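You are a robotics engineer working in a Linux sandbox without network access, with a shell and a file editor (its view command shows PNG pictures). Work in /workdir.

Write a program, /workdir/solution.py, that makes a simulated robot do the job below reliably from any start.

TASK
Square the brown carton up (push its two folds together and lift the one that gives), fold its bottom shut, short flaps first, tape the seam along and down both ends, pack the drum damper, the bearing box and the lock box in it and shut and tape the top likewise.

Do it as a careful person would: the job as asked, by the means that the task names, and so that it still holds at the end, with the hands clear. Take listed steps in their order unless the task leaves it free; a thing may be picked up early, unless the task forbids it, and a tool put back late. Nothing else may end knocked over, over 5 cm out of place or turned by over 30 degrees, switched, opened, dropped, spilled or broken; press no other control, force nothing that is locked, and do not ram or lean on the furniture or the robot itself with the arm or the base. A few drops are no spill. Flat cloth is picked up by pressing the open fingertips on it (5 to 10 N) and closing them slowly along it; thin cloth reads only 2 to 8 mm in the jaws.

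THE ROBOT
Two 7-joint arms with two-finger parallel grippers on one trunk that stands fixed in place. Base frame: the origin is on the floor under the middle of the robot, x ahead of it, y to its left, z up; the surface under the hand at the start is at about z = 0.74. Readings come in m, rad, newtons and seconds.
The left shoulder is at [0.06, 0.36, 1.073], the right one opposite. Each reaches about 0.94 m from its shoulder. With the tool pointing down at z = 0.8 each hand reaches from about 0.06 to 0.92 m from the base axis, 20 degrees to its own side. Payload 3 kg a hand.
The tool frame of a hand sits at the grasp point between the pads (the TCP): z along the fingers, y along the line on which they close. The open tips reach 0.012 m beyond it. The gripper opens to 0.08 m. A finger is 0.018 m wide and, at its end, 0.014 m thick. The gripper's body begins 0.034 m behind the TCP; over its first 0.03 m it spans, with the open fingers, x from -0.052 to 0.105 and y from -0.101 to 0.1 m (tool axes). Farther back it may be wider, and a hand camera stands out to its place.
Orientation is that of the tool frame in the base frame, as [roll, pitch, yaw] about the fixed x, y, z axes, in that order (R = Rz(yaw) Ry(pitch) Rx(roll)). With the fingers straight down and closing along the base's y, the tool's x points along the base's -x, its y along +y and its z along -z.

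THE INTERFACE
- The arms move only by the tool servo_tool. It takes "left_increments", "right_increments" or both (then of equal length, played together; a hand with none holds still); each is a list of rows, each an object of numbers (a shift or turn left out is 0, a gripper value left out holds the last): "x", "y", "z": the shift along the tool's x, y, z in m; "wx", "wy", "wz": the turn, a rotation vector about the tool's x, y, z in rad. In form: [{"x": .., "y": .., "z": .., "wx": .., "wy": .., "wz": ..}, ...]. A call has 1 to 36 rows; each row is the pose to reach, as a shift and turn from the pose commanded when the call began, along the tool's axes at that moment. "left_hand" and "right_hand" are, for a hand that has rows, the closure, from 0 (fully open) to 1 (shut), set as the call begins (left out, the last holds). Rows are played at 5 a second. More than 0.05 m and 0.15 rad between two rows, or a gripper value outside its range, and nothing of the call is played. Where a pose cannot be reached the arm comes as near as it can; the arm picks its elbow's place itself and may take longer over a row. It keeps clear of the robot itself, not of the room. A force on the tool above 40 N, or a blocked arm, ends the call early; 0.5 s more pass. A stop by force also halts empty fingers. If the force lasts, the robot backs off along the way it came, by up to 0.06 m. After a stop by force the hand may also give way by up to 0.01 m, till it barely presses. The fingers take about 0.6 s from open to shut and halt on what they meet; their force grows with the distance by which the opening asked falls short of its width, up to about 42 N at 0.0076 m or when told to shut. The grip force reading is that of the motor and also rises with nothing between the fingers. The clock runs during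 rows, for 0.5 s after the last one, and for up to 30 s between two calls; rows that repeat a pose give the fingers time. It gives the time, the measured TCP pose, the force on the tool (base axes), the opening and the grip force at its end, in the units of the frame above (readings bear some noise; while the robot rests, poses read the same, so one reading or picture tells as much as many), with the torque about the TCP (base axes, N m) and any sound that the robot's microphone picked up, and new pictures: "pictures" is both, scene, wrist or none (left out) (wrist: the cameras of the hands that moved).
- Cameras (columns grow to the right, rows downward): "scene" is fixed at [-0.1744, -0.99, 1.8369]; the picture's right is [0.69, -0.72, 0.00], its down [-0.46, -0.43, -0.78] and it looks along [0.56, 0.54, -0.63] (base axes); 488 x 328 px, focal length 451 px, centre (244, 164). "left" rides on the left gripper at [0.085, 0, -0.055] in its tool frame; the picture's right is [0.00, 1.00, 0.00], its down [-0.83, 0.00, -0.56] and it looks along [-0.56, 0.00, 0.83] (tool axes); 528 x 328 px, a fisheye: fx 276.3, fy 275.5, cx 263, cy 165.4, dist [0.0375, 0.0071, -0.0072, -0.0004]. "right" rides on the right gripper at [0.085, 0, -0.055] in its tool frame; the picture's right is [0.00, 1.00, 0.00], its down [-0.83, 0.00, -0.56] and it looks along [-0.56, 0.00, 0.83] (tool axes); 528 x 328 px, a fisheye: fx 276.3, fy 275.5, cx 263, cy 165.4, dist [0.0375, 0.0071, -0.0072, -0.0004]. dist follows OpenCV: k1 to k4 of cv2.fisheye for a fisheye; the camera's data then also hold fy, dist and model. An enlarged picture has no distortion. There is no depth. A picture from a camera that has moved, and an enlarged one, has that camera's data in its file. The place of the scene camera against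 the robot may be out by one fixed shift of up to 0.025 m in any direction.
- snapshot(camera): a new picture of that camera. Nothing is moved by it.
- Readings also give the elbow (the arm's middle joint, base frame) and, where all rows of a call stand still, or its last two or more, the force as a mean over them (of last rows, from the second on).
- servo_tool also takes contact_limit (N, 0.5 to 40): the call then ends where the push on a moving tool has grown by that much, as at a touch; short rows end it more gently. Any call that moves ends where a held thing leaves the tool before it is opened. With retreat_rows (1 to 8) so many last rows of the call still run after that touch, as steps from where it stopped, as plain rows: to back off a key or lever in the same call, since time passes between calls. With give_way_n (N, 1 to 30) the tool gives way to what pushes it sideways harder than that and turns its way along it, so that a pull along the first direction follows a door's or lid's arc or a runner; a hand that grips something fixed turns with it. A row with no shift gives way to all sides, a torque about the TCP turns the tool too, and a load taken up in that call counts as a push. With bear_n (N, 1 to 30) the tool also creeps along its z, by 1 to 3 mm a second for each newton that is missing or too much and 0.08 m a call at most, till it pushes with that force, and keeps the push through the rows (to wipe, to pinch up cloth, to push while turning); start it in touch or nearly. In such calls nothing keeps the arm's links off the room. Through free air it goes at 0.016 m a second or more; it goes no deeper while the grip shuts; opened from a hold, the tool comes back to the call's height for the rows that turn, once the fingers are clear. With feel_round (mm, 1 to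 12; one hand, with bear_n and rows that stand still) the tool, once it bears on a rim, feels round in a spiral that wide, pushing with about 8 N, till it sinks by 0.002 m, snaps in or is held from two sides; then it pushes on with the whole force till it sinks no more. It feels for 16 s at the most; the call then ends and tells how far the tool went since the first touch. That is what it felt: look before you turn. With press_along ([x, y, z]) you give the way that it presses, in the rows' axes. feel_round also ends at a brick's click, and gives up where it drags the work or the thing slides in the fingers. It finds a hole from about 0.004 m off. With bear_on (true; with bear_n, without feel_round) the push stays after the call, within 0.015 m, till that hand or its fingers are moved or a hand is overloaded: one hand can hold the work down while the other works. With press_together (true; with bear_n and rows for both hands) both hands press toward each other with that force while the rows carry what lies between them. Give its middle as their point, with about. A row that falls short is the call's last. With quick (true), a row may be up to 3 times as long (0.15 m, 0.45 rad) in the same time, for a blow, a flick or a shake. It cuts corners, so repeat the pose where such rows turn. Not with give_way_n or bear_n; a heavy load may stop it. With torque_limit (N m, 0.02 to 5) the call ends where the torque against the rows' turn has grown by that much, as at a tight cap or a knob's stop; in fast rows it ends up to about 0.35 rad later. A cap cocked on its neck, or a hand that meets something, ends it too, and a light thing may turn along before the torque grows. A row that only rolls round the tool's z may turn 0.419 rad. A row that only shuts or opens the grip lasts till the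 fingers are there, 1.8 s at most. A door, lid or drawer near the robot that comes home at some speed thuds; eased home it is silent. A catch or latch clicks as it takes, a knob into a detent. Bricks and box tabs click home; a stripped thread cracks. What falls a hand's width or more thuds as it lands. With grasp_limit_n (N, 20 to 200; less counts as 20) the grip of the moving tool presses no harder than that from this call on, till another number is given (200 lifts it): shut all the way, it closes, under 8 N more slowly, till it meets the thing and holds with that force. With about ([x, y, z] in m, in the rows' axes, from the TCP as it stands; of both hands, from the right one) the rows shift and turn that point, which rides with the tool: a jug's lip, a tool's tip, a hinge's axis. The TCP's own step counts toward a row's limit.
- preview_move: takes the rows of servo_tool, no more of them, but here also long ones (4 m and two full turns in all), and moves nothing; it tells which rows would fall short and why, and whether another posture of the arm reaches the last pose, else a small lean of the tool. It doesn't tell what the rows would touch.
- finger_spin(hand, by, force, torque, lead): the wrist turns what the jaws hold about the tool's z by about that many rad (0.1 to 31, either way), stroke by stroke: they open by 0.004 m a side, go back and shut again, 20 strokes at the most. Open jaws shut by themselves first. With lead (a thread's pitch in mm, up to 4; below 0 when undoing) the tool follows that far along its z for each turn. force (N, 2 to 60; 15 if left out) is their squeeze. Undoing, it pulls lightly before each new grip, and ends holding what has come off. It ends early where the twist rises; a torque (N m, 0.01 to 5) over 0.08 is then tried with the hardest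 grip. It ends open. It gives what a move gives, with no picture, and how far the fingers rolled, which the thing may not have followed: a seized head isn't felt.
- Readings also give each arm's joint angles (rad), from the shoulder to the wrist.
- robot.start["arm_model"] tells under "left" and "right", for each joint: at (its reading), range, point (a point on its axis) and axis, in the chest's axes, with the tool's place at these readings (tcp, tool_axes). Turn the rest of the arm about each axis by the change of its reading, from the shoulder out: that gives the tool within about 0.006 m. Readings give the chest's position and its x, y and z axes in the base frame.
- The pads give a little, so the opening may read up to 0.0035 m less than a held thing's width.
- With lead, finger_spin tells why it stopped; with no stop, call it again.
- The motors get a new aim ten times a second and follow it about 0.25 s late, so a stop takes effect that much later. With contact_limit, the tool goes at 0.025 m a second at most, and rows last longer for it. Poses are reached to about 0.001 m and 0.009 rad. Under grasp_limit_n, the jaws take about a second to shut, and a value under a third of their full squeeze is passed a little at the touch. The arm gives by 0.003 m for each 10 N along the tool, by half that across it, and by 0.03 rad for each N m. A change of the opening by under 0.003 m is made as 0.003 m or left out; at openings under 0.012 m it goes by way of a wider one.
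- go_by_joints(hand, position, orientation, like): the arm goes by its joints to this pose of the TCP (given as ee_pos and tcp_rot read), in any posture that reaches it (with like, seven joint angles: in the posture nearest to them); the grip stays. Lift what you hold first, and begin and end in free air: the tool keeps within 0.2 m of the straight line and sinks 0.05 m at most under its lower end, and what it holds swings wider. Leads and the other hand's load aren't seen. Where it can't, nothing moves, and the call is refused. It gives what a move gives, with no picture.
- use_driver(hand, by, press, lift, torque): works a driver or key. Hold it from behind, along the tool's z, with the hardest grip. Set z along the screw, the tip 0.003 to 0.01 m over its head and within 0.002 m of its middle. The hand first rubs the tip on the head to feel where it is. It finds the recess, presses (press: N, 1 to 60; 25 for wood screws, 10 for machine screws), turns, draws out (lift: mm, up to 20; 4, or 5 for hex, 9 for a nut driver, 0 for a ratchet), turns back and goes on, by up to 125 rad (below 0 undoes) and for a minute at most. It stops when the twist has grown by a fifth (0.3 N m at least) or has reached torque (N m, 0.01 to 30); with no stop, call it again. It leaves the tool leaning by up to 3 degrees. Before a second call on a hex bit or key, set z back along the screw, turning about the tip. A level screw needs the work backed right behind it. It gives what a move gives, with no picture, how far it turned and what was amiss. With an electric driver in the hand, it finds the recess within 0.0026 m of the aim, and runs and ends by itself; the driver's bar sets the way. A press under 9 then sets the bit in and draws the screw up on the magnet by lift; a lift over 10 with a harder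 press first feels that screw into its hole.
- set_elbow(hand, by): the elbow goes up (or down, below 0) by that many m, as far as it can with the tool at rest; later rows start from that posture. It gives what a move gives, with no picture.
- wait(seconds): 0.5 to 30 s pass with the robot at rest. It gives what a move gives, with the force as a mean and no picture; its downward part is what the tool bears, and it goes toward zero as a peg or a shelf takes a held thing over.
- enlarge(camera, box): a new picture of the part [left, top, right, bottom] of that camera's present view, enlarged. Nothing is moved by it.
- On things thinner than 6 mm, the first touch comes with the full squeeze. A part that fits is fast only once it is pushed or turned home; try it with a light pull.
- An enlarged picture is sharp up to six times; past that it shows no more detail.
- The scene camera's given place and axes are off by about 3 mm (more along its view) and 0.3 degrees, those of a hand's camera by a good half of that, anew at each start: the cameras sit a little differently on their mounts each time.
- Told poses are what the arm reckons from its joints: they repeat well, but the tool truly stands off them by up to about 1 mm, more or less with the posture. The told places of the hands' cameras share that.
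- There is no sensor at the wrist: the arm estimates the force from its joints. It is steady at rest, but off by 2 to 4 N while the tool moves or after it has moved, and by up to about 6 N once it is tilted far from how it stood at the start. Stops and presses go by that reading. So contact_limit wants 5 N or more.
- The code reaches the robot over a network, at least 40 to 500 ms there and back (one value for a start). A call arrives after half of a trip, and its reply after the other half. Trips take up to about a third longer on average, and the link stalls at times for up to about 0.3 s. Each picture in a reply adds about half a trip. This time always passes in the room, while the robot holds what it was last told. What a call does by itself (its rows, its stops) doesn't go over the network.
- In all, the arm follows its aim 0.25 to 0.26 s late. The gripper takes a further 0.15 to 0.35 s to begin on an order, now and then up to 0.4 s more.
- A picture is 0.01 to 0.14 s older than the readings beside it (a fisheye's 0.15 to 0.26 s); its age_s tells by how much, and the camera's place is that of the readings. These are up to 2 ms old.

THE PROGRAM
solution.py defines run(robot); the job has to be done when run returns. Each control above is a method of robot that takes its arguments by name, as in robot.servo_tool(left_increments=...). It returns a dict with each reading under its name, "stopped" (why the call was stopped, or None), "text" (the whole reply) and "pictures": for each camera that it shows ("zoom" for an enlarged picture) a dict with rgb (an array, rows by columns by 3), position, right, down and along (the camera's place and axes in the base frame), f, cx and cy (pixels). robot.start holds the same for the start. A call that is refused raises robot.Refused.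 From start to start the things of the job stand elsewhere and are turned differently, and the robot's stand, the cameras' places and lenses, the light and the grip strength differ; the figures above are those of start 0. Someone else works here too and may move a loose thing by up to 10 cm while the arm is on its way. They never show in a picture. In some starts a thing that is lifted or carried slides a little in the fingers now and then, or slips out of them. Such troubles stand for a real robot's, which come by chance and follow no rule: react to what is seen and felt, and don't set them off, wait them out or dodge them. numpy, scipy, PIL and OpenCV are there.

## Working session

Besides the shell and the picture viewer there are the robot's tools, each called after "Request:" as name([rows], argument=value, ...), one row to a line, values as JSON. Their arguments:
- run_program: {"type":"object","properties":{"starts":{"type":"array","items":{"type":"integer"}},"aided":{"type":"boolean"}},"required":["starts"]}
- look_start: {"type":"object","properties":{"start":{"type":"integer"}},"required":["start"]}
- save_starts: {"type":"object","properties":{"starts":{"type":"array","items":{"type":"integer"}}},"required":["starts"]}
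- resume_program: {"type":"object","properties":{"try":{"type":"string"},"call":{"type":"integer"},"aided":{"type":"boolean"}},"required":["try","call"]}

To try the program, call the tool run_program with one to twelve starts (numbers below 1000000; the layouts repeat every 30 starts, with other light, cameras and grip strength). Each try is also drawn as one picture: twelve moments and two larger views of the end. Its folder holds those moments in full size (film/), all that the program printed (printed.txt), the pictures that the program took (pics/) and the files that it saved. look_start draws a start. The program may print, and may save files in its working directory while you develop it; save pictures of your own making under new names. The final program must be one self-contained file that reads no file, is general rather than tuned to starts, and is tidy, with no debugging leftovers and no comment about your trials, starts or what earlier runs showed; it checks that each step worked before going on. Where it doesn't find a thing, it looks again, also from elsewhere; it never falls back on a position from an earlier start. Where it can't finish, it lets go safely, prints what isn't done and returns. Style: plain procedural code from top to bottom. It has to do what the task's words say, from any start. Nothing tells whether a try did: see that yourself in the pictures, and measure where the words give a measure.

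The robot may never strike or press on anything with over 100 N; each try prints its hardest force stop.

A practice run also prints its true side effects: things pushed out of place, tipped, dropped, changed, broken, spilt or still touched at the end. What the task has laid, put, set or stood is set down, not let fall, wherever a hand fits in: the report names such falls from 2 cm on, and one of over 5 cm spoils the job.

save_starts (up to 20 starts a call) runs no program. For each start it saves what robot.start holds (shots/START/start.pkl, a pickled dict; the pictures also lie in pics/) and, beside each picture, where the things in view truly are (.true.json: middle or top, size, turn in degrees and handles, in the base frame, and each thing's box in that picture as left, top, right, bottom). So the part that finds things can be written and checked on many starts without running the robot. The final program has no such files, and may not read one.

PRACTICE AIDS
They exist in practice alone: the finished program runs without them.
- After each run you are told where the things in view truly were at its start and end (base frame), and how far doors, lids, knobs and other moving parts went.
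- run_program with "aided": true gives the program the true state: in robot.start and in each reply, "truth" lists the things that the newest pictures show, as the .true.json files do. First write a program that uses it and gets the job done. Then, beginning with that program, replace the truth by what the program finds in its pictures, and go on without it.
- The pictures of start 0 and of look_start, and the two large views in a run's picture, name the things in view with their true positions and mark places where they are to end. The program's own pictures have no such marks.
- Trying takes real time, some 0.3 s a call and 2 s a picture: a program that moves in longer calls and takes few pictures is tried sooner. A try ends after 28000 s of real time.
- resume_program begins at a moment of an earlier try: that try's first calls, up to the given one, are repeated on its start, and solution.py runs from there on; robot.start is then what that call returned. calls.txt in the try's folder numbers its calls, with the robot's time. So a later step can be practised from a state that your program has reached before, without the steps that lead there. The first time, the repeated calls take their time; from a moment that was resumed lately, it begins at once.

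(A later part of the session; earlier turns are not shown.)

```bash
cd /workdir && cat p2_see.py
```

```text
# ---------------------------------------------------------------- seeing

# A hand's camera in the tool frame: its place and the way it looks.
CAMERA_PLACE, CAMERA_VIEW = np.array([0.085, 0, -0.055]), np.array([-0.56, 0, 0.83])
KEY_COLOUR = {DAMPER: "red", BEARING: "blue", LOCK: "yellow"}


def plane(xs, ys, z):
    return np.stack(np.broadcast_arrays(np.reshape(xs, (-1, 1)), np.reshape(ys, (1, -1)), z), axis=-1)


def sample(picture, points):
    """A fisheye picture's tones at a grid of points; NaN where they are out of view or behind the open fingers."""
    x, y, z = np.moveaxis((points - picture["position"]) @ np.array([picture["right"], picture["down"], picture["along"]]).T, -1, 0)
    angle = np.arctan2(np.hypot(x, y), z)
    scale = angle * np.polyval([*picture["dist"][::-1], 1], angle ** 2) / (np.hypot(x, y) + 1e-9)
    right, down = np.float32(x * scale), np.float32(y * scale)
    tones = cv2.remap(picture["tones"], np.float32(picture["cx"] - 0.5 + picture["f"] * right), np.float32(picture["cy"] - 0.5 + picture["fy"] * down),
                      cv2.INTER_LINEAR, borderValue=(np.nan,) * 3)
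    tones[(down > 0.21) & (abs(right) > 0.32) & (abs(right) < 0.36 + 0.85 * down) | (down > 0.55) | (angle > 1.2)] = np.nan
    return tones


def rays(picture, pixels):
    """The directions, in the base frame, in which a fisheye picture sees the pixels (column, row)."""
    lens = np.array([[picture["f"], 0, picture["cx"] - 0.5], [0, picture["fy"], picture["cy"] - 0.5], [0, 0, 1]])
    flat = cv2.fisheye.undistortPoints(np.asarray(pixels, float).reshape(-1, 1, 2), lens, np.array(picture["dist"], float))[:, 0]
    return flat @ np.array([picture["right"], picture["down"]]) + picture["along"]


def with_tones(picture):
    """Add the logarithms of red / green, green / blue and brightness, each against that of the grey table."""
    red, green, blue = np.moveaxis(np.log(cv2.GaussianBlur(np.float32(picture["rgb"]), (0, 0), 0.6) + 3), -1, 0)
    picture["tones"] = np.dstack([red - green, green - blue, green])
    table = sample(picture, plane(np.arange(0.58, 0.87, 0.01), np.arange(-0.7, 0.4, 0.01), TABLE)).reshape(-1, 3)
    table = table[np.abs(table[:, :2]).max(axis=1) < 0.17]
    picture["tones"] -= np.median(table if len(table) else np.zeros((1, 3)), axis=0).astype(np.float32)
    return picture


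def look(hands=HANDS):
    """Pictures from the resting hands. Each camera's place is tied to its tool's pose, since the moves go by that."""
    S.reply = S.robot.wait(seconds=0.5)
    pictures = [dict(S.robot.snapshot(camera=hand)["pictures"][hand]) for hand in hands]
    for hand, picture in zip(hands, pictures):
        picture["position"] = picture["position"] + np.clip(at(measured(hand), CAMERA_PLACE) - picture["position"], -0.003, 0.003)
    return [with_tones(picture) for picture in pictures]


def evidence(tones, colour):
    """From 1 where the tones surely are of that colour to -1 where they are not; 0 where nothing is seen."""
    warm, yellow, bright = np.moveaxis(tones, -1, 0)
    margins = {"card": [yellow - 0.17, warm - 0.06, 0.6 - warm, 1.0 - yellow],
               "tape": [yellow - 0.52, warm - 0.28, 0.62 - warm],
               "red": [warm - 0.42, warm - yellow - 0.15],
               "gun": [warm - 0.25, warm + yellow - 0.5],
               "blue": [-yellow - 0.2, -warm - 0.13],
               "yellow": [yellow - 0.55, yellow - 2.8 * warm - 0.05],
               "white": [0.2 - np.hypot(warm, yellow), (bright - 0.35) / 2],
               "table": [0.09 - np.hypot(warm, yellow), (0.5 - abs(bright)) / 2],
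               "part": [np.maximum(np.maximum(abs(yellow) - 0.2, warm - 0.3), (bright - 0.5) / 2)]}[colour]
    return np.float32(np.nan_to_num(np.clip(np.min(margins, axis=0) / 0.08, -1, 1)))


def spots(pictures, colour, height, least):
    """Where the patches of a colour with at least so many pixels lie if they are at that height, the largest first."""
    found = []
    for picture in pictures:
        _, _, stats, middles = cv2.connectedComponentsWithStats(np.uint8(evidence(picture["tones"], colour) > 0))
        for area, middle in zip(stats[1:, cv2.CC_STAT_AREA], middles[1:]):
            ray = rays(picture, middle)[0] if area >= least else Z
            if ray[2] < 0:
                found.append((area, picture["position"] + ray * (height - picture["position"][2]) / ray[2]))
    return [place for _, place in sorted(found, key=lambda entry: -entry[0])]


def fit(pictures, middle, radius, model, starts, steps):
    """Move a model near middle till its outline covers its colours best in the pictures.

    The model turns values into convex pieces for each colour. Returns the values, their score and
    a quality up to 1 that tells how well the first colour fills its outline and ends at it.
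    """
    views = []
    for picture in pictures:
        along, distance = unit(middle - picture["position"]), np.linalg.norm(middle - picture["position"])
        right = unit(np.cross(picture["down"], along))
        axes = np.array([right, np.cross(along, right), along])
        reach = np.tan(np.arcsin(min(radius / distance, 0.72)))
        half = int(min(550 * reach, 210))
        tones = sample(picture, picture["position"] + plane(*[np.linspace(-reach, reach, 2 * half + 1)] * 2, 1.0)[..., [1, 0, 2]] @ axes)
        views.append(SimpleNamespace(place=picture["position"], axes=axes, focal=half / reach, half=half, seen=~np.isnan(tones[..., 0]),
                                     area=(reach / half) ** 2, maps={colour: evidence(tones, colour) for colour in model(starts[0])}))

    def outline(view, pieces):
        mask = np.zeros(view.seen.shape, np.uint8)
        for piece in pieces:
            local = (piece - view.place) @ view.axes.T
            cv2.fillConvexPoly(mask, cv2.convexHull(np.int32(16 * (view.focal * local[:, :2] / local[:, 2:] + view.half) + 0.5)), 1, shift=4)
        return mask

    def score(values):
        masks = [(view, colour, outline(view, pieces)) for colour, pieces in model(values).items() for view in views]
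        return sum(cv2.mean(view.maps[colour], mask)[0] * cv2.countNonZero(mask) * view.area for view, colour, mask in masks)

    best = max(np.array(starts, float), key=score)
    top = score(best)
    for scale in (1, 0.5, 0.25, 0.12, 0.06, 0.03):
        for _ in range(12):
            before = top
            for step in np.diag(steps)[np.array(steps) > 0] * scale:
                for trial in (best + step, best - step):
                    gain = score(trial) - top
                    if gain > 0.0002 * abs(top):
                        best, top = trial, top + gain
                        break
            if top == before:
                break
    (colour, pieces), inside, around, whole = next(iter(model(best).items())), [], [], 0
    for view in views:
        mask = outline(view, pieces)
        inside += list(view.maps[colour][view.seen & (mask > 0)] > 0)
        around += list(view.maps[colour][view.seen & (cv2.dilate(mask, np.ones((17, 17))) > mask)] < 0)
        whole = max(whole, np.sum(view.seen & (mask > 0)) / max(mask.sum(), 1))
    return best, top, min(np.mean(inside), np.mean(around)) if whole > 0.5 and around else 0.0


def find(pictures, places, radius, model, period, enough):
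    """Fit a model that lies on the table at one of the places, turned any way. Returns the best pose and its score."""
    def placed(values):
        return {colour: [at(on_table(*values), piece) for piece in pieces] for colour, pieces in model.items()}

    fits, tried = [(None, 0)], []
    for x, y, z in places:
        if 0.42 < x < 1.02 and -0.85 < y < 0.55 and len(tried) < 4 and all(np.hypot(x - a, y - b) > radius / 4 for a, b in tried):
            tried.append((x, y))
            starts = [(x + back * cos(yaw), y + back * sin(yaw), yaw) for yaw in range(0, period, 15) for back in (0, radius / 3)]
            values, score, quality = fit(pictures, np.array([x, y, z]), radius, placed, starts, (radius / 10, radius / 10, 10))
            if quality > enough:
                fits.append((on_table(*values), score * quality))
    return max(fits, key=lambda entry: entry[1])


def cylinder(start, end, radius):
    axis = unit(np.subtract(end, start))
    side = unit(np.cross(axis, Y))
    ring = np.array([radius * (side * cos(a) + np.cross(axis, side) * sin(a)) for a in range(0, 360, 20)])
    return np.vstack([ring + start, ring + end])


def see_table(pictures):
    """Measure where the table's front and left edges are."""
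    xs, ys = np.arange(0.4, 0.86, 0.005), np.arange(-0.7, 0.7, 0.005)
    bare = np.uint8(np.any([evidence(sample(picture, plane(xs, ys, TABLE)), "table") > 0 for picture in pictures], axis=0))
    _, labels, stats, _ = cv2.connectedComponentsWithStats(cv2.morphologyEx(bare, cv2.MORPH_OPEN, np.ones((5, 5))))
    must(len(stats) > 1, "the table is not to be seen")
    bare = labels == 1 + np.argmax(stats[1:, cv2.CC_STAT_AREA])
    S.edge = np.percentile(xs[np.argmax(bare[:, bare.any(axis=0)], axis=0)], 35)
    S.left_edge = np.median(ys[-1 - np.argmax(bare[bare.any(axis=1), ::-1], axis=1)])


def is_table(points):
    return points[:, 0].min() > S.edge and points[:, 1].max() < S.left_edge


def see_flat(pictures):
    """The pose of the flat carton's middle, with y toward its left fold."""
    half = np.array([WALL / 2 + FLAP, (LENGTH + WIDTH + BOARD) / 2])
    T = find(pictures, spots(pictures, "card", TABLE, 3000), 0.3, {"card": [corners((*-half, 0), (*half, 2.4 * BOARD))]}, 180, 0.8)[0]
    return T if T is None else on_table(*T[:2, 3], wrap(bearing_of(T[:3, 0]), 180))


def see_gun(pictures):
    """The pose of the tape gun, if it lies with the red hub of its roll up."""
    handle, hub = corners((-0.15, -0.0275, 0.016), (-0.024, -0.0075, 0.043)), cylinder((0.038, 0.008, 0.053), (0.038, 0.008, 0.057), 0.036)
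    model = {"gun": [handle, cylinder((0.038, 0.008, 0.005), (0.038, 0.008, 0.053), 0.054)], "red": [handle, hub]}
    return find(pictures, spots(pictures, "red", TABLE + 0.04, 150), 0.26, model, 360, 0.7)[0]


def see_part(pictures, name, near=None):
    """A part's pose and its size as it lies; the damper's x points toward its rod."""
    length, width, height = PARTS[name]
    places = spots(pictures, KEY_COLOUR[name], TABLE + height / 2, 15)
    if name == DAMPER:
        body, ring = (cylinder((a, 0, 0.0135), (b, 0, 0.0135), 0.013) for a, b in ((-0.062, -0.002), (-0.002, 0.014)))
        eyes = [cylinder((x, 0, 0.008), (x, 0, 0.019), 0.011) for x in (-0.072, 0.072)]
        found = [(*find(pictures, places, 0.13, {"white": [body], "red": [ring], "part": eyes}, 360, 0.5), PARTS[name])]
    else:
        found, (likely, odds) = [], (PARTS[name], 1.04) if near is None else (near.size, 1.15)
        for size in [(length, width, height), (length, height, width)] + [(height, width, length)] * (length > width):
            box = corners((-size[0] / 2, -size[1] / 2, 0), (size[0] / 2, size[1] / 2, size[2]))
            T, score = find(pictures, places, 0.1, {"part": [box]}, 180, 0.5)
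            found.append((T, score * (odds if size == likely else 1), size))
    T, _, size = max(found, key=lambda entry: entry[1])
    if T is None:
        return None
    if name != DAMPER and near is not None:
        yaw = bearing_of(near.pose[:3, 0])
        T = on_table(*T[:2, 3], yaw + wrap(bearing_of(T[:3, 0]) - yaw, 90 if size[0] == size[1] else 180))
    return SimpleNamespace(name=name, size=size, pose=T)


def panels(carton):
    """The corners of the carton's walls and flaps in its own frame: x along it, z toward the end being worked on."""
    result = []
    for out, along, half, span, low, upper in ((X, Y, LENGTH / 2, WIDTH / 2, BOARD, carton.short), (-X, Y, LENGTH / 2, WIDTH / 2, BOARD, carton.short),
                                               (Y, X, WIDTH / 2, LENGTH / 2, 0, carton.long[0]), (-Y, X, WIDTH / 2, LENGTH / 2, 0, carton.long[1])):
        height = WALL / 2 - low
        result.append(corners((half, -span, -height), (half + BOARD, span, height)) @ np.array([out, along, Z]))
        for up, angle in ((Z, upper), (-Z, carton.lower)):
            axes = np.array([out * cos(angle) + up * sin(angle), along, up * cos(angle) - out * sin(angle)])
            result.append(out * (half + BOARD / 2) + up * height + corners((-BOARD / 2, 0.002 - span, 0), (BOARD / 2, span - 0.002, FLAP)) @ axes)
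    return [panel + carton.shear * panel[:, 1:2] * X for panel in result]


def see_carton(pictures, guess):
    """The squared carton, lying on the same side as the guess: its pose, its shear and, if it stands, those upper flaps that have been bent."""
    def carton(values):
        x, y, turn, shear, short, *long = np.minimum(values, 90)
        return SimpleNamespace(pose=pose(guess.pose[:3, 3] + [x, y, 0], rot(Z, turn) @ guess.pose[:3, :3]), shear=shear, short=short, long=long, lower=guess.lower)

    def model(values):
        seen = carton(values)
        return {"card": list(at(seen.pose, panels(seen)))}

    bent = [32 * (angle != 0 and guess.pose[2, 2] > 0.9) for angle in (guess.short, *guess.long)]
    shifts = (0, -0.04, 0.04, -0.08, 0.08)
    starts = [(x, y, 0, guess.shear, guess.short, *guess.long) for x in shifts for y in shifts]
    values = fit(pictures, guess.pose[:3, 3], 0.28, model, starts, (0.02, 0.02, 8, 0, 0, 0, 0))[0]
    values, _, quality = fit(pictures, carton(values).pose[:3, 3], 0.21, model, [values], (0.008, 0.008, 4, 0.1, *bent))
    return carton(values) if quality > 0.75 else None


def see_inside(pictures, name):
    """Whether the part's colour shows through the carton's opening."""
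    opening = S.carton.pose @ pose([0, 0, WALL / 2])
    places = spots(pictures, KEY_COLOUR[name], opening[2, 3], 12)
    return any(np.all(np.abs(at(inv(opening), place)[:2]) < (LENGTH / 2, WIDTH / 2)) for place in places)


def see_tape(pictures):
    """Whether tape lies on both sides of the seam from end to end, and from there well down both end walls.

    The last two pictures are those of the near and the far end.
    """
    seam = plane(np.linspace(-0.1, 0.1, 41), (-0.012, 0.012), WALL / 2 + BOARD)
    legs = [plane(WALL / 2 - np.linspace(0.006, 0.046, 21), (-0.008, 0.008), end * (LENGTH / 2 + BOARD))[..., ::-1] for end in (-1, 1)]
    return all(np.any([evidence(sample(picture, at(S.carton.pose, points)), "tape") > 0 for picture in views], axis=0).mean() > 0.94
               for points, views in ((seam, pictures), (legs[0], pictures[-2:-1]), (legs[1], pictures[-1:])))


def see_slide(picture):
    """How far the held gun has slid toward its nose. At 0 its red handle still runs out of the top of the picture."""
    middle = round(picture["cx"])
    red, green, blue = np.median(picture["rgb"][:, middle - 10:middle + 10], axis=1).T
    is_handle = (red > 1.5 * np.maximum(green, blue) + 3) | (np.maximum(green, blue) < 14)
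    first = int(np.argmax(np.convolve(np.r_[is_handle, np.ones(20)], np.ones(20), "valid") > 17))
    if first < 5:
        return 0.0
    gun = measured("right") @ inv(GUN_HOLD)
    camera, ray = at(inv(gun), picture["position"]), rays(picture, [middle, first])[0] @ gun[:3, :3]
    return float(min(camera[0] + ray[0] * (0.012 - camera[2]) / ray[2] + 0.1535, 0.12))
```

```bash
cd /workdir && sed -n 1,440p p3_job.py
```

```text
# ---------------------------------------------------------------- looking round

def survey():
    """Look over the table from above, and again from other places while something is missing."""
    lift_to(1.0)
    found = {}
    for x, y in ((0.55, 0.0), (0.6, 0.12), (0.55, -0.14)):
        travel(pose([x, y + 0.2, 1.1], downward(180)), pose([x, y - 0.36, 1.1], downward(180)), opening={hand: 0.08 for hand in HANDS})
        pictures = look()
        see_table(pictures)
        seen = {"carton": see_flat(pictures), "tape gun": see_gun(pictures), **{name: see_part(pictures, name) for name in PARTS}}
        found.update({name: thing for name, thing in seen.items() if thing is not None})
        if len(found) == len(seen):
            break
    must(len(found) == len(seen), "not found: " + ", ".join(name for name in seen if name not in found))
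    S.flat, S.gun, S.parts = found["carton"], found["tape gun"], {name: found[name] for name in PARTS}
    S.spot = np.array([np.clip(S.edge + 0.115, 0.655, 0.67), np.clip(S.gun[1, 3] + 0.43, -0.08, -0.04)])


def viewing(hand, target, heading, tilt, distance):
    """A tool pose whose camera looks at target, leaning back further where the arm needs it."""
    for lean in (tilt, 30, 45):
        axes = downward(heading, lean)
        T = pose(target - axes @ (CAMERA_PLACE + distance * CAMERA_VIEW), axes)
        if in_reach(hand, T):
            return T
    return pose(target - unit(target - shoulder(hand) * [1, 1, 0] - Z * target[2]) * 0.2 + Z * 0.26, downward(180))


def standing_by(hand, out=0.19):
    return pose([S.spot[0] - 0.04, S.spot[1] + out * SIDE[hand], 1.1], downward(90 * SIDE[hand], -10))


def stand_by(hands=HANDS):
    """Take the hands to where they are clear of the carton and look at it from both sides."""
    travel(**{hand: standing_by(hand) for hand in hands}, opening={hand: 0.08 for hand in hands})
    straighten(hands)


def check_carton(trouble):
    """Measure the carton, which should be about where and as S.carton says."""
    stand_by()
    for shift in ([-0.08, 0, 0.04], None):
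        seen = see_carton(look(), S.carton)
        if seen is not None:
            S.carton = seen
            return seen
        must(shift is not None, trouble)
        go(*(shifted(S.aim[hand], shift) for hand in HANDS))


def rim():
    """The frame in the middle of the carton's upper opening, level with the long flaps' hinges."""
    return S.carton.pose @ pose([0, 0, WALL / 2])


# ---------------------------------------------------------------- the parts

PACKING_LEAN = 12


def hand_points(T, width):
    """Points on the outside of the hand at T, with the jaws that far open."""
    body = [(x, y, z) for x in (-0.02, 0.02) for y in np.linspace(-0.1, 0.1, 11) for z in (-0.034, -0.07, -0.11)]
    wrist = [(0.045 * cos(a), 0.045 * sin(a), z) for a in range(0, 360, 45) for z in (-0.11, -0.16, -0.21)]
    fingers = [(x, side * (width / 2 + y), z) for x in (-0.009, 0.009) for side in (-1, 1) for y, z in ((0.014, 0.012), (0.026, -0.025))]
    block, camera = corners((-0.053, -0.016, -0.08), (-0.03, 0.016, -0.043)), corners((0.08, -0.015, -0.084), (0.105, 0.015, -0.055))
    return at(T, np.vstack([body, wrist, fingers, block, camera]))


def clearance(points, things):
    """The least distance from the points to the boxes round the things."""
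    least = 1.0
    for thing in things:
        beyond = np.abs(at(inv(thing.pose), points) - Z * thing.size[2] / 2) - np.array(thing.size) / 2
        least = min(least, (np.linalg.norm(np.maximum(beyond, 0), axis=1) + np.minimum(beyond.max(axis=1), 0)).min())
    return least


def obstacles(name, standing):
    """The other parts and the carton: still flat, or standing on the work spot with its long flaps spread."""
    carton = SimpleNamespace(pose=S.flat, size=(WALL + 2 * FLAP, LENGTH + WIDTH, 2 * BOARD))
    if standing:
        carton = SimpleNamespace(pose=on_table(*S.spot), size=(LENGTH + 0.02, WIDTH + 2 * FLAP, WALL + FLAP))
    return [part for other, part in S.parts.items() if other != name] + [carton]


def on_end(part):
    return part.size[2] > 0.06


def grips(part, packing):
    """Tool poses for a part, in its own frame.

    The hand does not fit into the carton. So for packing a part is taken at one end with the hand
    leaning back: over the carton the hand leans forward, and the part's other end hangs down to the floor.
    A part that stands on its end is taken aslant, to be laid down.
    """
    length, width, height = part.size
    if on_end(part):
        return [] if packing else [pose([0, 0, height - 0.015], downward(heading, -45)) for heading in (0, 90, 180, 270)]
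    headings = (0, 90, 180, 270) if abs(length - width) < 0.002 else (0, 180)
    if packing:
        back, up = min(length / 2 - 0.006, 0.05), max(height - 0.007, 0.019)
        tilt = next((a for a in range(10, 42) if (length / 2 + back) * sin(a) + up * cos(a) > 0.063), 44) - PACKING_LEAN
        return [pose(axes=rot(Z, heading)) @ pose([-back, 0, up], downward(0, tilt)) for heading in (headings[:1] if part.name == DAMPER else headings)]
    middle, end = [-0.02 * (part.name == DAMPER), 0, max(height - 0.012, 0.02)], 0.03 if part.name == DAMPER else length / 2 - 0.008
    ways = ((0, 0, 0), (0, 0, 20), (0, 180, -20), (end / 2, 0, 25), (end / 2, 180, -25), (end, 0, 25), (end, 180, -25), (end, 0, 38))
    return [pose(middle, rot(Z, heading)) @ pose([-back, 0, 0], downward(camera, tilt)) for back, camera, tilt in ways for heading in headings]


def opening_for(part):
    return min(part.size[1] + 0.022, 0.08)


def best_grip(hand, part, packing, things):
    """The first of the grips within reach that has enough room round it, or the roomiest, and that room."""
    rated = [(grip, min(clearance(hand_points(part.pose @ grip, opening_for(part)), things), 0.012))
             for grip in grips(part, packing) if in_reach(hand, part.pose @ grip)]
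    return max(rated, key=lambda pair: pair[1], default=(None, -0.03))


def footprint(part, margin=0.0):
    x, y = np.array(part.size[:2]) / 2 + margin
    return at(part.pose, [(a, b, 0.005) for a in np.linspace(-x, x, 7) for b in (-y, 0, y)])


def is_ready(part):
    """Whether the part lies left of where the carton is worked on, and so that it can be taken for packing."""
    return footprint(part)[:, 1].min() > S.spot[1] + 0.2 and best_grip("left", part, True, obstacles(part.name, True))[1] > 0.005


def free_place(hand, part, grip, standing):
    """The best place for the part to wait at; if the hand reaches none, one from which the left hand can take it on."""
    things, rated = obstacles(part.name, standing), []
    for x in np.arange(S.edge + 0.06, 0.86, 0.03):
        for y in np.arange(S.spot[1] + 0.12, 0.5, 0.03):
            for yaw in (0, 45, 90):
                there = SimpleNamespace(name=part.name, size=part.size, pose=on_table(x, y, yaw))
                if is_table(footprint(there, 0.025)) and in_reach(hand, there.pose @ grip):
                    room = min(clearance(footprint(there), things) / 4, clearance(hand_points(there.pose @ grip, opening_for(part)), things), 0.012)
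                    if room > 0.003:
                        rated.append((is_ready(there), room - 0.01 * np.hypot(x - 0.72, y - 0.3) - 1e-5 * yaw, there.pose))
    must(rated, f"there is no free place for the {part.name}")
    return max(rated, key=lambda entry: entry[:2])[2]


def search_part(name):
    """Look for a part all over the table."""
    lift_to(1.0)
    stand_by(["right"])
    for x, y, heading in ((0.55, 0.2, 180), (0.62, 0.36, 180), (0.62, 0.1, 90), (0.5, 0.05, 180)):
        travel(pose([x, y, 1.1], downward(heading)), opening={"left": 0.08})
        part = see_part(look(), name)
        if part is not None:
            S.parts[name] = part
            return
    raise NotDone(f"the {name} is not to be seen")


def pick_up(hand, name, packing, standing):
    """Take a part, after a close look. Returns False if that has to be planned anew."""
    part = S.parts[name]
    grip = best_grip(hand, part, packing, obstacles(name, standing))[0]
    must(grip is not None, f"the {name} is out of reach")
    view = viewing(hand, part.pose[:3, 3], heading_of(hand, part.pose @ grip), 20, 0.26)
    if standing:
        travel(**{hand: raised(view, max(0, 0.99 - view[2, 3]))})
    travel(**{hand: view}, opening={hand: 0.08})
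    straighten([hand])
    seen = see_part(look([hand]), name, part)
    if seen is None:
        search_part(name)
        return False
    S.parts[name] = seen
    distance, angle = apart(seen.pose, part.pose)
    if distance > 0.02 or angle > 12 or seen.size != part.size:
        return False
    T = seen.pose @ grip
    down = (move(**{hand: way_to(hand, raised(T, 0.09)) + [raised(T, 0.04)]}, opening={hand: opening_for(part)})
            and move(**{hand: T}, step=0.01, rest=1, contact_limit=12))
    held = set_jaws(hand, 0) if down else 0
    length, (width, height) = PARTS[name][0], sorted(PARTS[name][1:], key=lambda side: abs(side - held))
    if abs(width - held) < 0.006:
        grip = pose([0.015 - length / 2, 0, height / 2], downward(0, 45)) if on_end(seen) else grip
        seen.size = (length, width, height)
        S.held = SimpleNamespace(hand=hand, part=seen, grip=grip)
        return True
    set_jaws(hand, opening_for(part))
    search_part(name)
    return False


def still_held():
    if S.held is not None and (jaws(S.held.hand) < S.held.part.size[1] - 0.008 or "left the tool" in S.reply["text"]):
        S.held = None
    return S.held is not None


def set_down(place, height):
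    """Carry the held part to a place at that height above it and lower it till it stands on the table."""
    hand, part, T = S.held.hand, S.held.part, place @ S.held.grip
    start = raised(S.aim[hand], max(0.03, T[2, 3] + height - S.aim[hand][2, 3]))
    there = move(**{hand: [start] + way_to(hand, raised(T, height), start)}, rest=1) and move(**{hand: raised(T, 0.015)})
    if still_held():
        must(there, f"the {part.name} could not be carried to its place")
        move(**{hand: raised(T, -0.001)}, step=0.005, rest=1, contact_limit=8)
    if still_held():
        set_jaws(hand, opening_for(part))
        part.pose, S.held = place, None
        lift_to(TABLE + max(height, 0.14), [hand])
    else:
        search_part(part.name)


def make_ready(name, standing):
    """Move a part till it is ready; the right hand fetches what lies too far off for the left."""
    for _ in range(7):
        part = S.parts[name]
        if is_ready(part):
            return
        hand = "right" if best_grip("left", part, False, obstacles(name, standing))[0] is None else "left"
        other = HANDS[hand == "left"]
        travel(**{other: standing_by(other, 0.36)})
        if pick_up(hand, name, False, standing):
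            set_down(free_place(hand, S.held.part, S.held.grip, standing), 0.055)
    raise NotDone(f"the {name} could not be moved aside")


def clear_work_spot():
    for name in sorted(PARTS, key=lambda name: S.parts[name].pose[1, 3]):
        make_ready(name, False)


# ---------------------------------------------------------------- squaring the carton up

def find_flat_carton():
    lift_to(0.95)
    for shift in ([0, 0, 0], [-0.06, 0, 0.03], [0.03, -0.1, 0]):
        travel(*(shifted(standing_by(hand, 0.2), np.add(shift, [0, -0.1, 0])) for hand in HANDS), opening={hand: 0.08 for hand in HANDS})
        straighten()
        S.flat = see_flat(look())
        if S.flat is not None:
            return
    raise NotDone("the flat carton is not to be seen")


def pressing(hand, places):
    """Poses with shut fingers on the places, the wrist leaning toward the shoulder as far as the reach needs."""
    toward = unit(np.cross(Z, shoulder(hand) - places[0]))
    for lean in range(0, 30, 5):
        axes = rot(toward, lean) @ downward(90 * SIDE[hand])
        low = 0.009 * abs(axes[2, 0]) + 0.014 * abs(axes[2, 1])
        poses = [pose(place + Z * low, axes) @ pose([0, 0, -0.012]) for place in places]
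        if all(in_reach(hand, raised(T, 0.06)) for T in poses):
            break
    return poses


def slide_flat_carton():
    """Press both hands on the flat carton and slide it to the work spot."""
    goal = on_table(S.spot[0], S.spot[1] - WIDTH / 2)
    for attempt in range(5):
        find_flat_carton()
        distance, angle = apart(S.flat, goal)
        if distance < 0.015 and angle < 4:
            return
        path = [blend(S.flat, goal, s) for s in np.linspace(0, 1, 9)]
        ways = {hand: pressing(hand, [at(T, [-0.035, 0.12 * SIDE[hand], 2 * BOARD]) for T in path]) for hand in HANDS}
        travel(**{hand: raised(ways[hand][0], 0.06) for hand in HANDS}, opening={hand: 0 for hand in HANDS})
        if move(**{hand: raised(ways[hand][0], 0.012) for hand in HANDS}, step=0.02):
            depth = 0.003 + 0.001 * attempt
            if move(**{hand: raised(ways[hand][0], -depth) for hand in HANDS}, step=0.004, rest=2):
                move(**{hand: [raised(T, -depth) for T in ways[hand]] for hand in HANDS}, step=0.012, rest=2)
        move(*(raised(S.aim[hand], 0.03) for hand in HANDS), step=0.015)
    raise NotDone("the flat carton could not be slid to the work spot")


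def lift_fold(heights, squeeze):
    """Push the folds together and lift the right one, then bend the walls past square so that they spring back to it."""
    fold = S.flat @ pose([0, (LENGTH + WIDTH) / 2, 0])
    level = {hand: 0.0 for hand in HANDS}

    def tip(hand, y, z, tilt):
        return fold @ fingertip([0, y, z + level[hand]], downward(90 * SIDE[hand], -tilt), -1)

    def beside(out, left, right):
        return tip("left", out, left, 9), tip("right", -LENGTH - WIDTH - out, right, 12)

    def on_arc(angles, push):
        """The left hand stops the near wall; the right one carries the far fold round its wall's hinge."""
        ways = [], []
        for angle in angles:
            inward = np.interp(angle, (10, 18, 28, 40, 80), (push, push - 0.004, 0.004, 0.002, 0.001))
            radius = WIDTH - np.interp(angle, (70, 85), (0, 0.003))
            back = max(0, 0.036 - 0.065 * cos(angle) / sin(angle))
            ways[0].append(tip("left", back - inward, heights[0], 9))
            ways[1].append(tip("right", inward - LENGTH - radius * cos(angle), 0.004 + radius * sin(angle), np.interp(angle, (30, 90), (12, 24))))
        return ways

    def pushing():
        return (reading("left", "contact_force") - reading("right", "contact_force")) @ fold[:3, 1] / 2

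    travel(*beside(0.015, 0.08, 0.08), opening={hand: 0.04 for hand in HANDS})
    go(*beside(0.012, 0.007, 0.008), step=0.015, rest=1)
    move(*beside(0.012, 0.001, 0.002), step=0.001, rest=3)
    for hand, low in zip(HANDS, (0.0028, 0.0037)):
        level[hand] = float(np.clip(at(measured(hand), [-0.008, 0, 0.012])[2] - TABLE - low, -0.002, 0.002))
    go(*beside(0.008, *heights), step=0.004, rest=1)
    opened = move(*beside(-0.008, *heights), step=0.004, rest=1) and move(*on_arc([10], squeeze), step=0.008, rest=2) and pushing() > 6
    opened = opened and move(*on_arc([18, 28], squeeze), step=0.008, rest=2) and pushing() < 13
    if not opened:
        move(*beside(-0.006, *heights), step=0.006)
        move(*beside(0.015, *heights), step=0.006)
        return False
    go(*on_arc(range(40, 101, 10), squeeze), step=0.008, turn=3.5, rest=1)
    go([shifted(S.aim["left"], [0, 0.03, 0.01]), shifted(S.aim["left"], [0, 0.07, 0.15])])
    move(right=on_arc([110, 120, 128, 134], squeeze)[1], step=0.008, rest=30)
    go(right=on_arc([125, 115, 105, 95, 85, 75], squeeze)[1], step=0.01)
    go(right=shifted(S.aim["right"], [0, -0.04, 0.05]), step=0.02)
    lying = fold @ pose([0, -LENGTH / 2, WIDTH / 2 + BOARD], np.column_stack([Y, -Z, -X]))
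    S.carton = SimpleNamespace(pose=lying, shear=0.05, short=0, long=[0, 0], lower=0)
    return True


def square_up():
    for heights, squeeze in (((0.0046, 0.0098), 0.012), ((0.0042, 0.009), 0.015), ((0.0052, 0.0106), 0.015), ((0.0038, 0.0082), 0.017)):
        slide_flat_carton()
        if lift_fold(heights, squeeze):
            must(abs(check_carton("the carton did not open").shear) < 0.3, "the carton does not stay square")
            return
    raise NotDone("the carton's folds do not give")


# ---------------------------------------------------------------- turning the carton

def lowest(C):
    return min(at(C, panel)[:, 2].min() for panel in panels(S.carton))


def quarter_turn(hold, trouble):
    """Clamp the carton between the hands at hold (in its frame) and tip its top away from the robot."""
    C = S.carton.pose
    axis = np.argmax(np.abs(C[1, :3]))
    across = C[:3, axis] * np.sign(C[1, axis])
    half = (LENGTH, WIDTH)[axis] / 2 + BOARD
    start = pose(at(C, hold), rot(Z, bearing_of(across) - 90))
    carried = inv(start) @ C

    def clamp(frames, gap):
        return {hand: [T @ pose(axes=rot(Y, -38)) @ fingertip([0, SIDE[hand] * (half + gap), 0], downward(90 * SIDE[hand], -46), -1)
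                       for T in frames] for hand in HANDS}

    path = []
    for s in np.linspace(0, 1, 13):
        T = blend(start, pose([*S.spot, 0]), s) @ pose(axes=rot(Y, 90 * s))
        path.append(raised(T, TABLE + 0.012 - lowest(T @ carried)))
    end = raised(path[-1], -0.012)
    above = clamp([raised(start, 0.09)], 0.06)
    travel(**{hand: above[hand][0] for hand in HANDS}, opening={hand: 0.045 for hand in HANDS})
    go(**clamp([start], 0.02))
    go(**clamp([start], -0.005), step=0.005, rest=2)
    go(**clamp(path, -0.005), step=0.02, rest=1)
    move(**clamp([raised(end, -0.002)], -0.005), step=0.004, rest=2)
    go(**clamp([end], 0.025), step=0.01)
    go(**clamp([raised(end, 0.1) @ pose(axes=rot(Y, -45))], 0.06))
    S.carton.pose = end @ carried
    check_carton(trouble)


def carry_by_flap(goal):
    """Pinch the upright long flap on the carton's -y side with the right hand and slide the carton's rim to goal."""
    start, pinch = rim(), pose([0, -(WIDTH + BOARD) / 2, 0.064], downward(180))
    travel(right=raised(start @ pinch, 0.05), opening={"right": 0.04})
    go(right=start @ pinch, step=0.02)
    must(0.001 < set_jaws("right", 0) < 0.008, "the fingers missed the long flap")
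    move(right=[raised(blend(start, goal, s), 0.001) @ pinch for s in np.linspace(0, 1, 10)] + [goal @ pinch], step=0.015, turn=6, rest=1)
    reached = S.aim["right"] @ inv(pinch)
    S.carton.pose = pose([*reached[:2, 3], S.carton.pose[2, 3]], rot(Z, bearing_of(reached[:3, 0])))
    set_jaws("right", 0.04)
    go(right=raised(S.aim["right"], 0.05))


def bring_to_spot(trouble):
    """Have the standing carton on the work spot with its length pointing away from the robot."""
    for _ in range(3):
        goal = pose([*S.spot, rim()[2, 3]])
        distance, angle = apart(rim(), goal)
        if distance < 0.015 and angle < 4:
            return
        carry_by_flap(goal)
        check_carton(trouble)
    raise NotDone(trouble)


def turn_upright():
    """Two quarter turns take the carton from its open end onto its taped one."""
    quarter_turn([0, 0, 0.005], "the carton did not come to stand on its end")
    quarter_turn([0, 0, -0.022], "the carton did not come to stand on its bottom")
    S.carton = SimpleNamespace(pose=S.carton.pose @ pose(axes=rot(Y, 180)), shear=-S.carton.shear, short=0, long=[0, 0], lower=90)
    bring_to_spot("the upright carton could not be brought to the work spot")


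# ---------------------------------------------------------------- the flaps

def on_flap(out, half, angle, radius):
    """The point on the outer face of the flap hinged at out * half, and that face's normal. 0 is upright, 90 shut."""
    along, normal = Z * cos(angle) - out * sin(angle), out * cos(angle) + Z * sin(angle)
    return out * half + along * radius + normal * BOARD, normal


def crease_short_flaps():
    """Bend both short flaps far in, so that they rest more than half shut. The carton's length lies across.

    The hands push along one line, since the carton, open at both ends, would otherwise be sheared flat.
    """
    def tips(angles, out=0.0, up=0.0):
        ways = [], []
        for hand, way in zip(HANDS, ways):
            axes = rot(Y, 38 * SIDE[hand]) @ downward(90)
            for angle in angles:
                place, normal = on_flap(SIDE[hand] * X, LENGTH / 2, angle, np.interp(angle, (0, 60), (0.055, 0.04)))
                place = place + normal * (out + 0.012 * abs(normal @ axes[:, 1])) + [0, 0.03, up - BOARD]
                way.append(rim() @ pose(place, axes) @ pose([0, 0, -0.012]))
        return ways

    travel(*(way[0] for way in tips([0], 0.04, 0.05)), opening={hand: 0 for hand in HANDS})
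    go(*tips([0], 0.012), step=0.02)
    go(*tips([0, 20, 40, 60, 80, 100, 115, 125]), step=0.008, rest=10)
    go(*tips([110, 90, 70, 55]), step=0.015)
    go(*tips([55], 0.07, 0.04))
    S.carton.short = 65


def press_short_flaps():
    """Hold both creased short flaps down with the right hand's open fingers."""
    hold = rim() @ pose([0, -0.042, 0.011], downward(-90))
    travel(right=raised(hold, 0.1), opening={"right": 0.08})
    go(right=raised(hold, 0.045))
    go(right=hold, step=0.008, rest=2)
```

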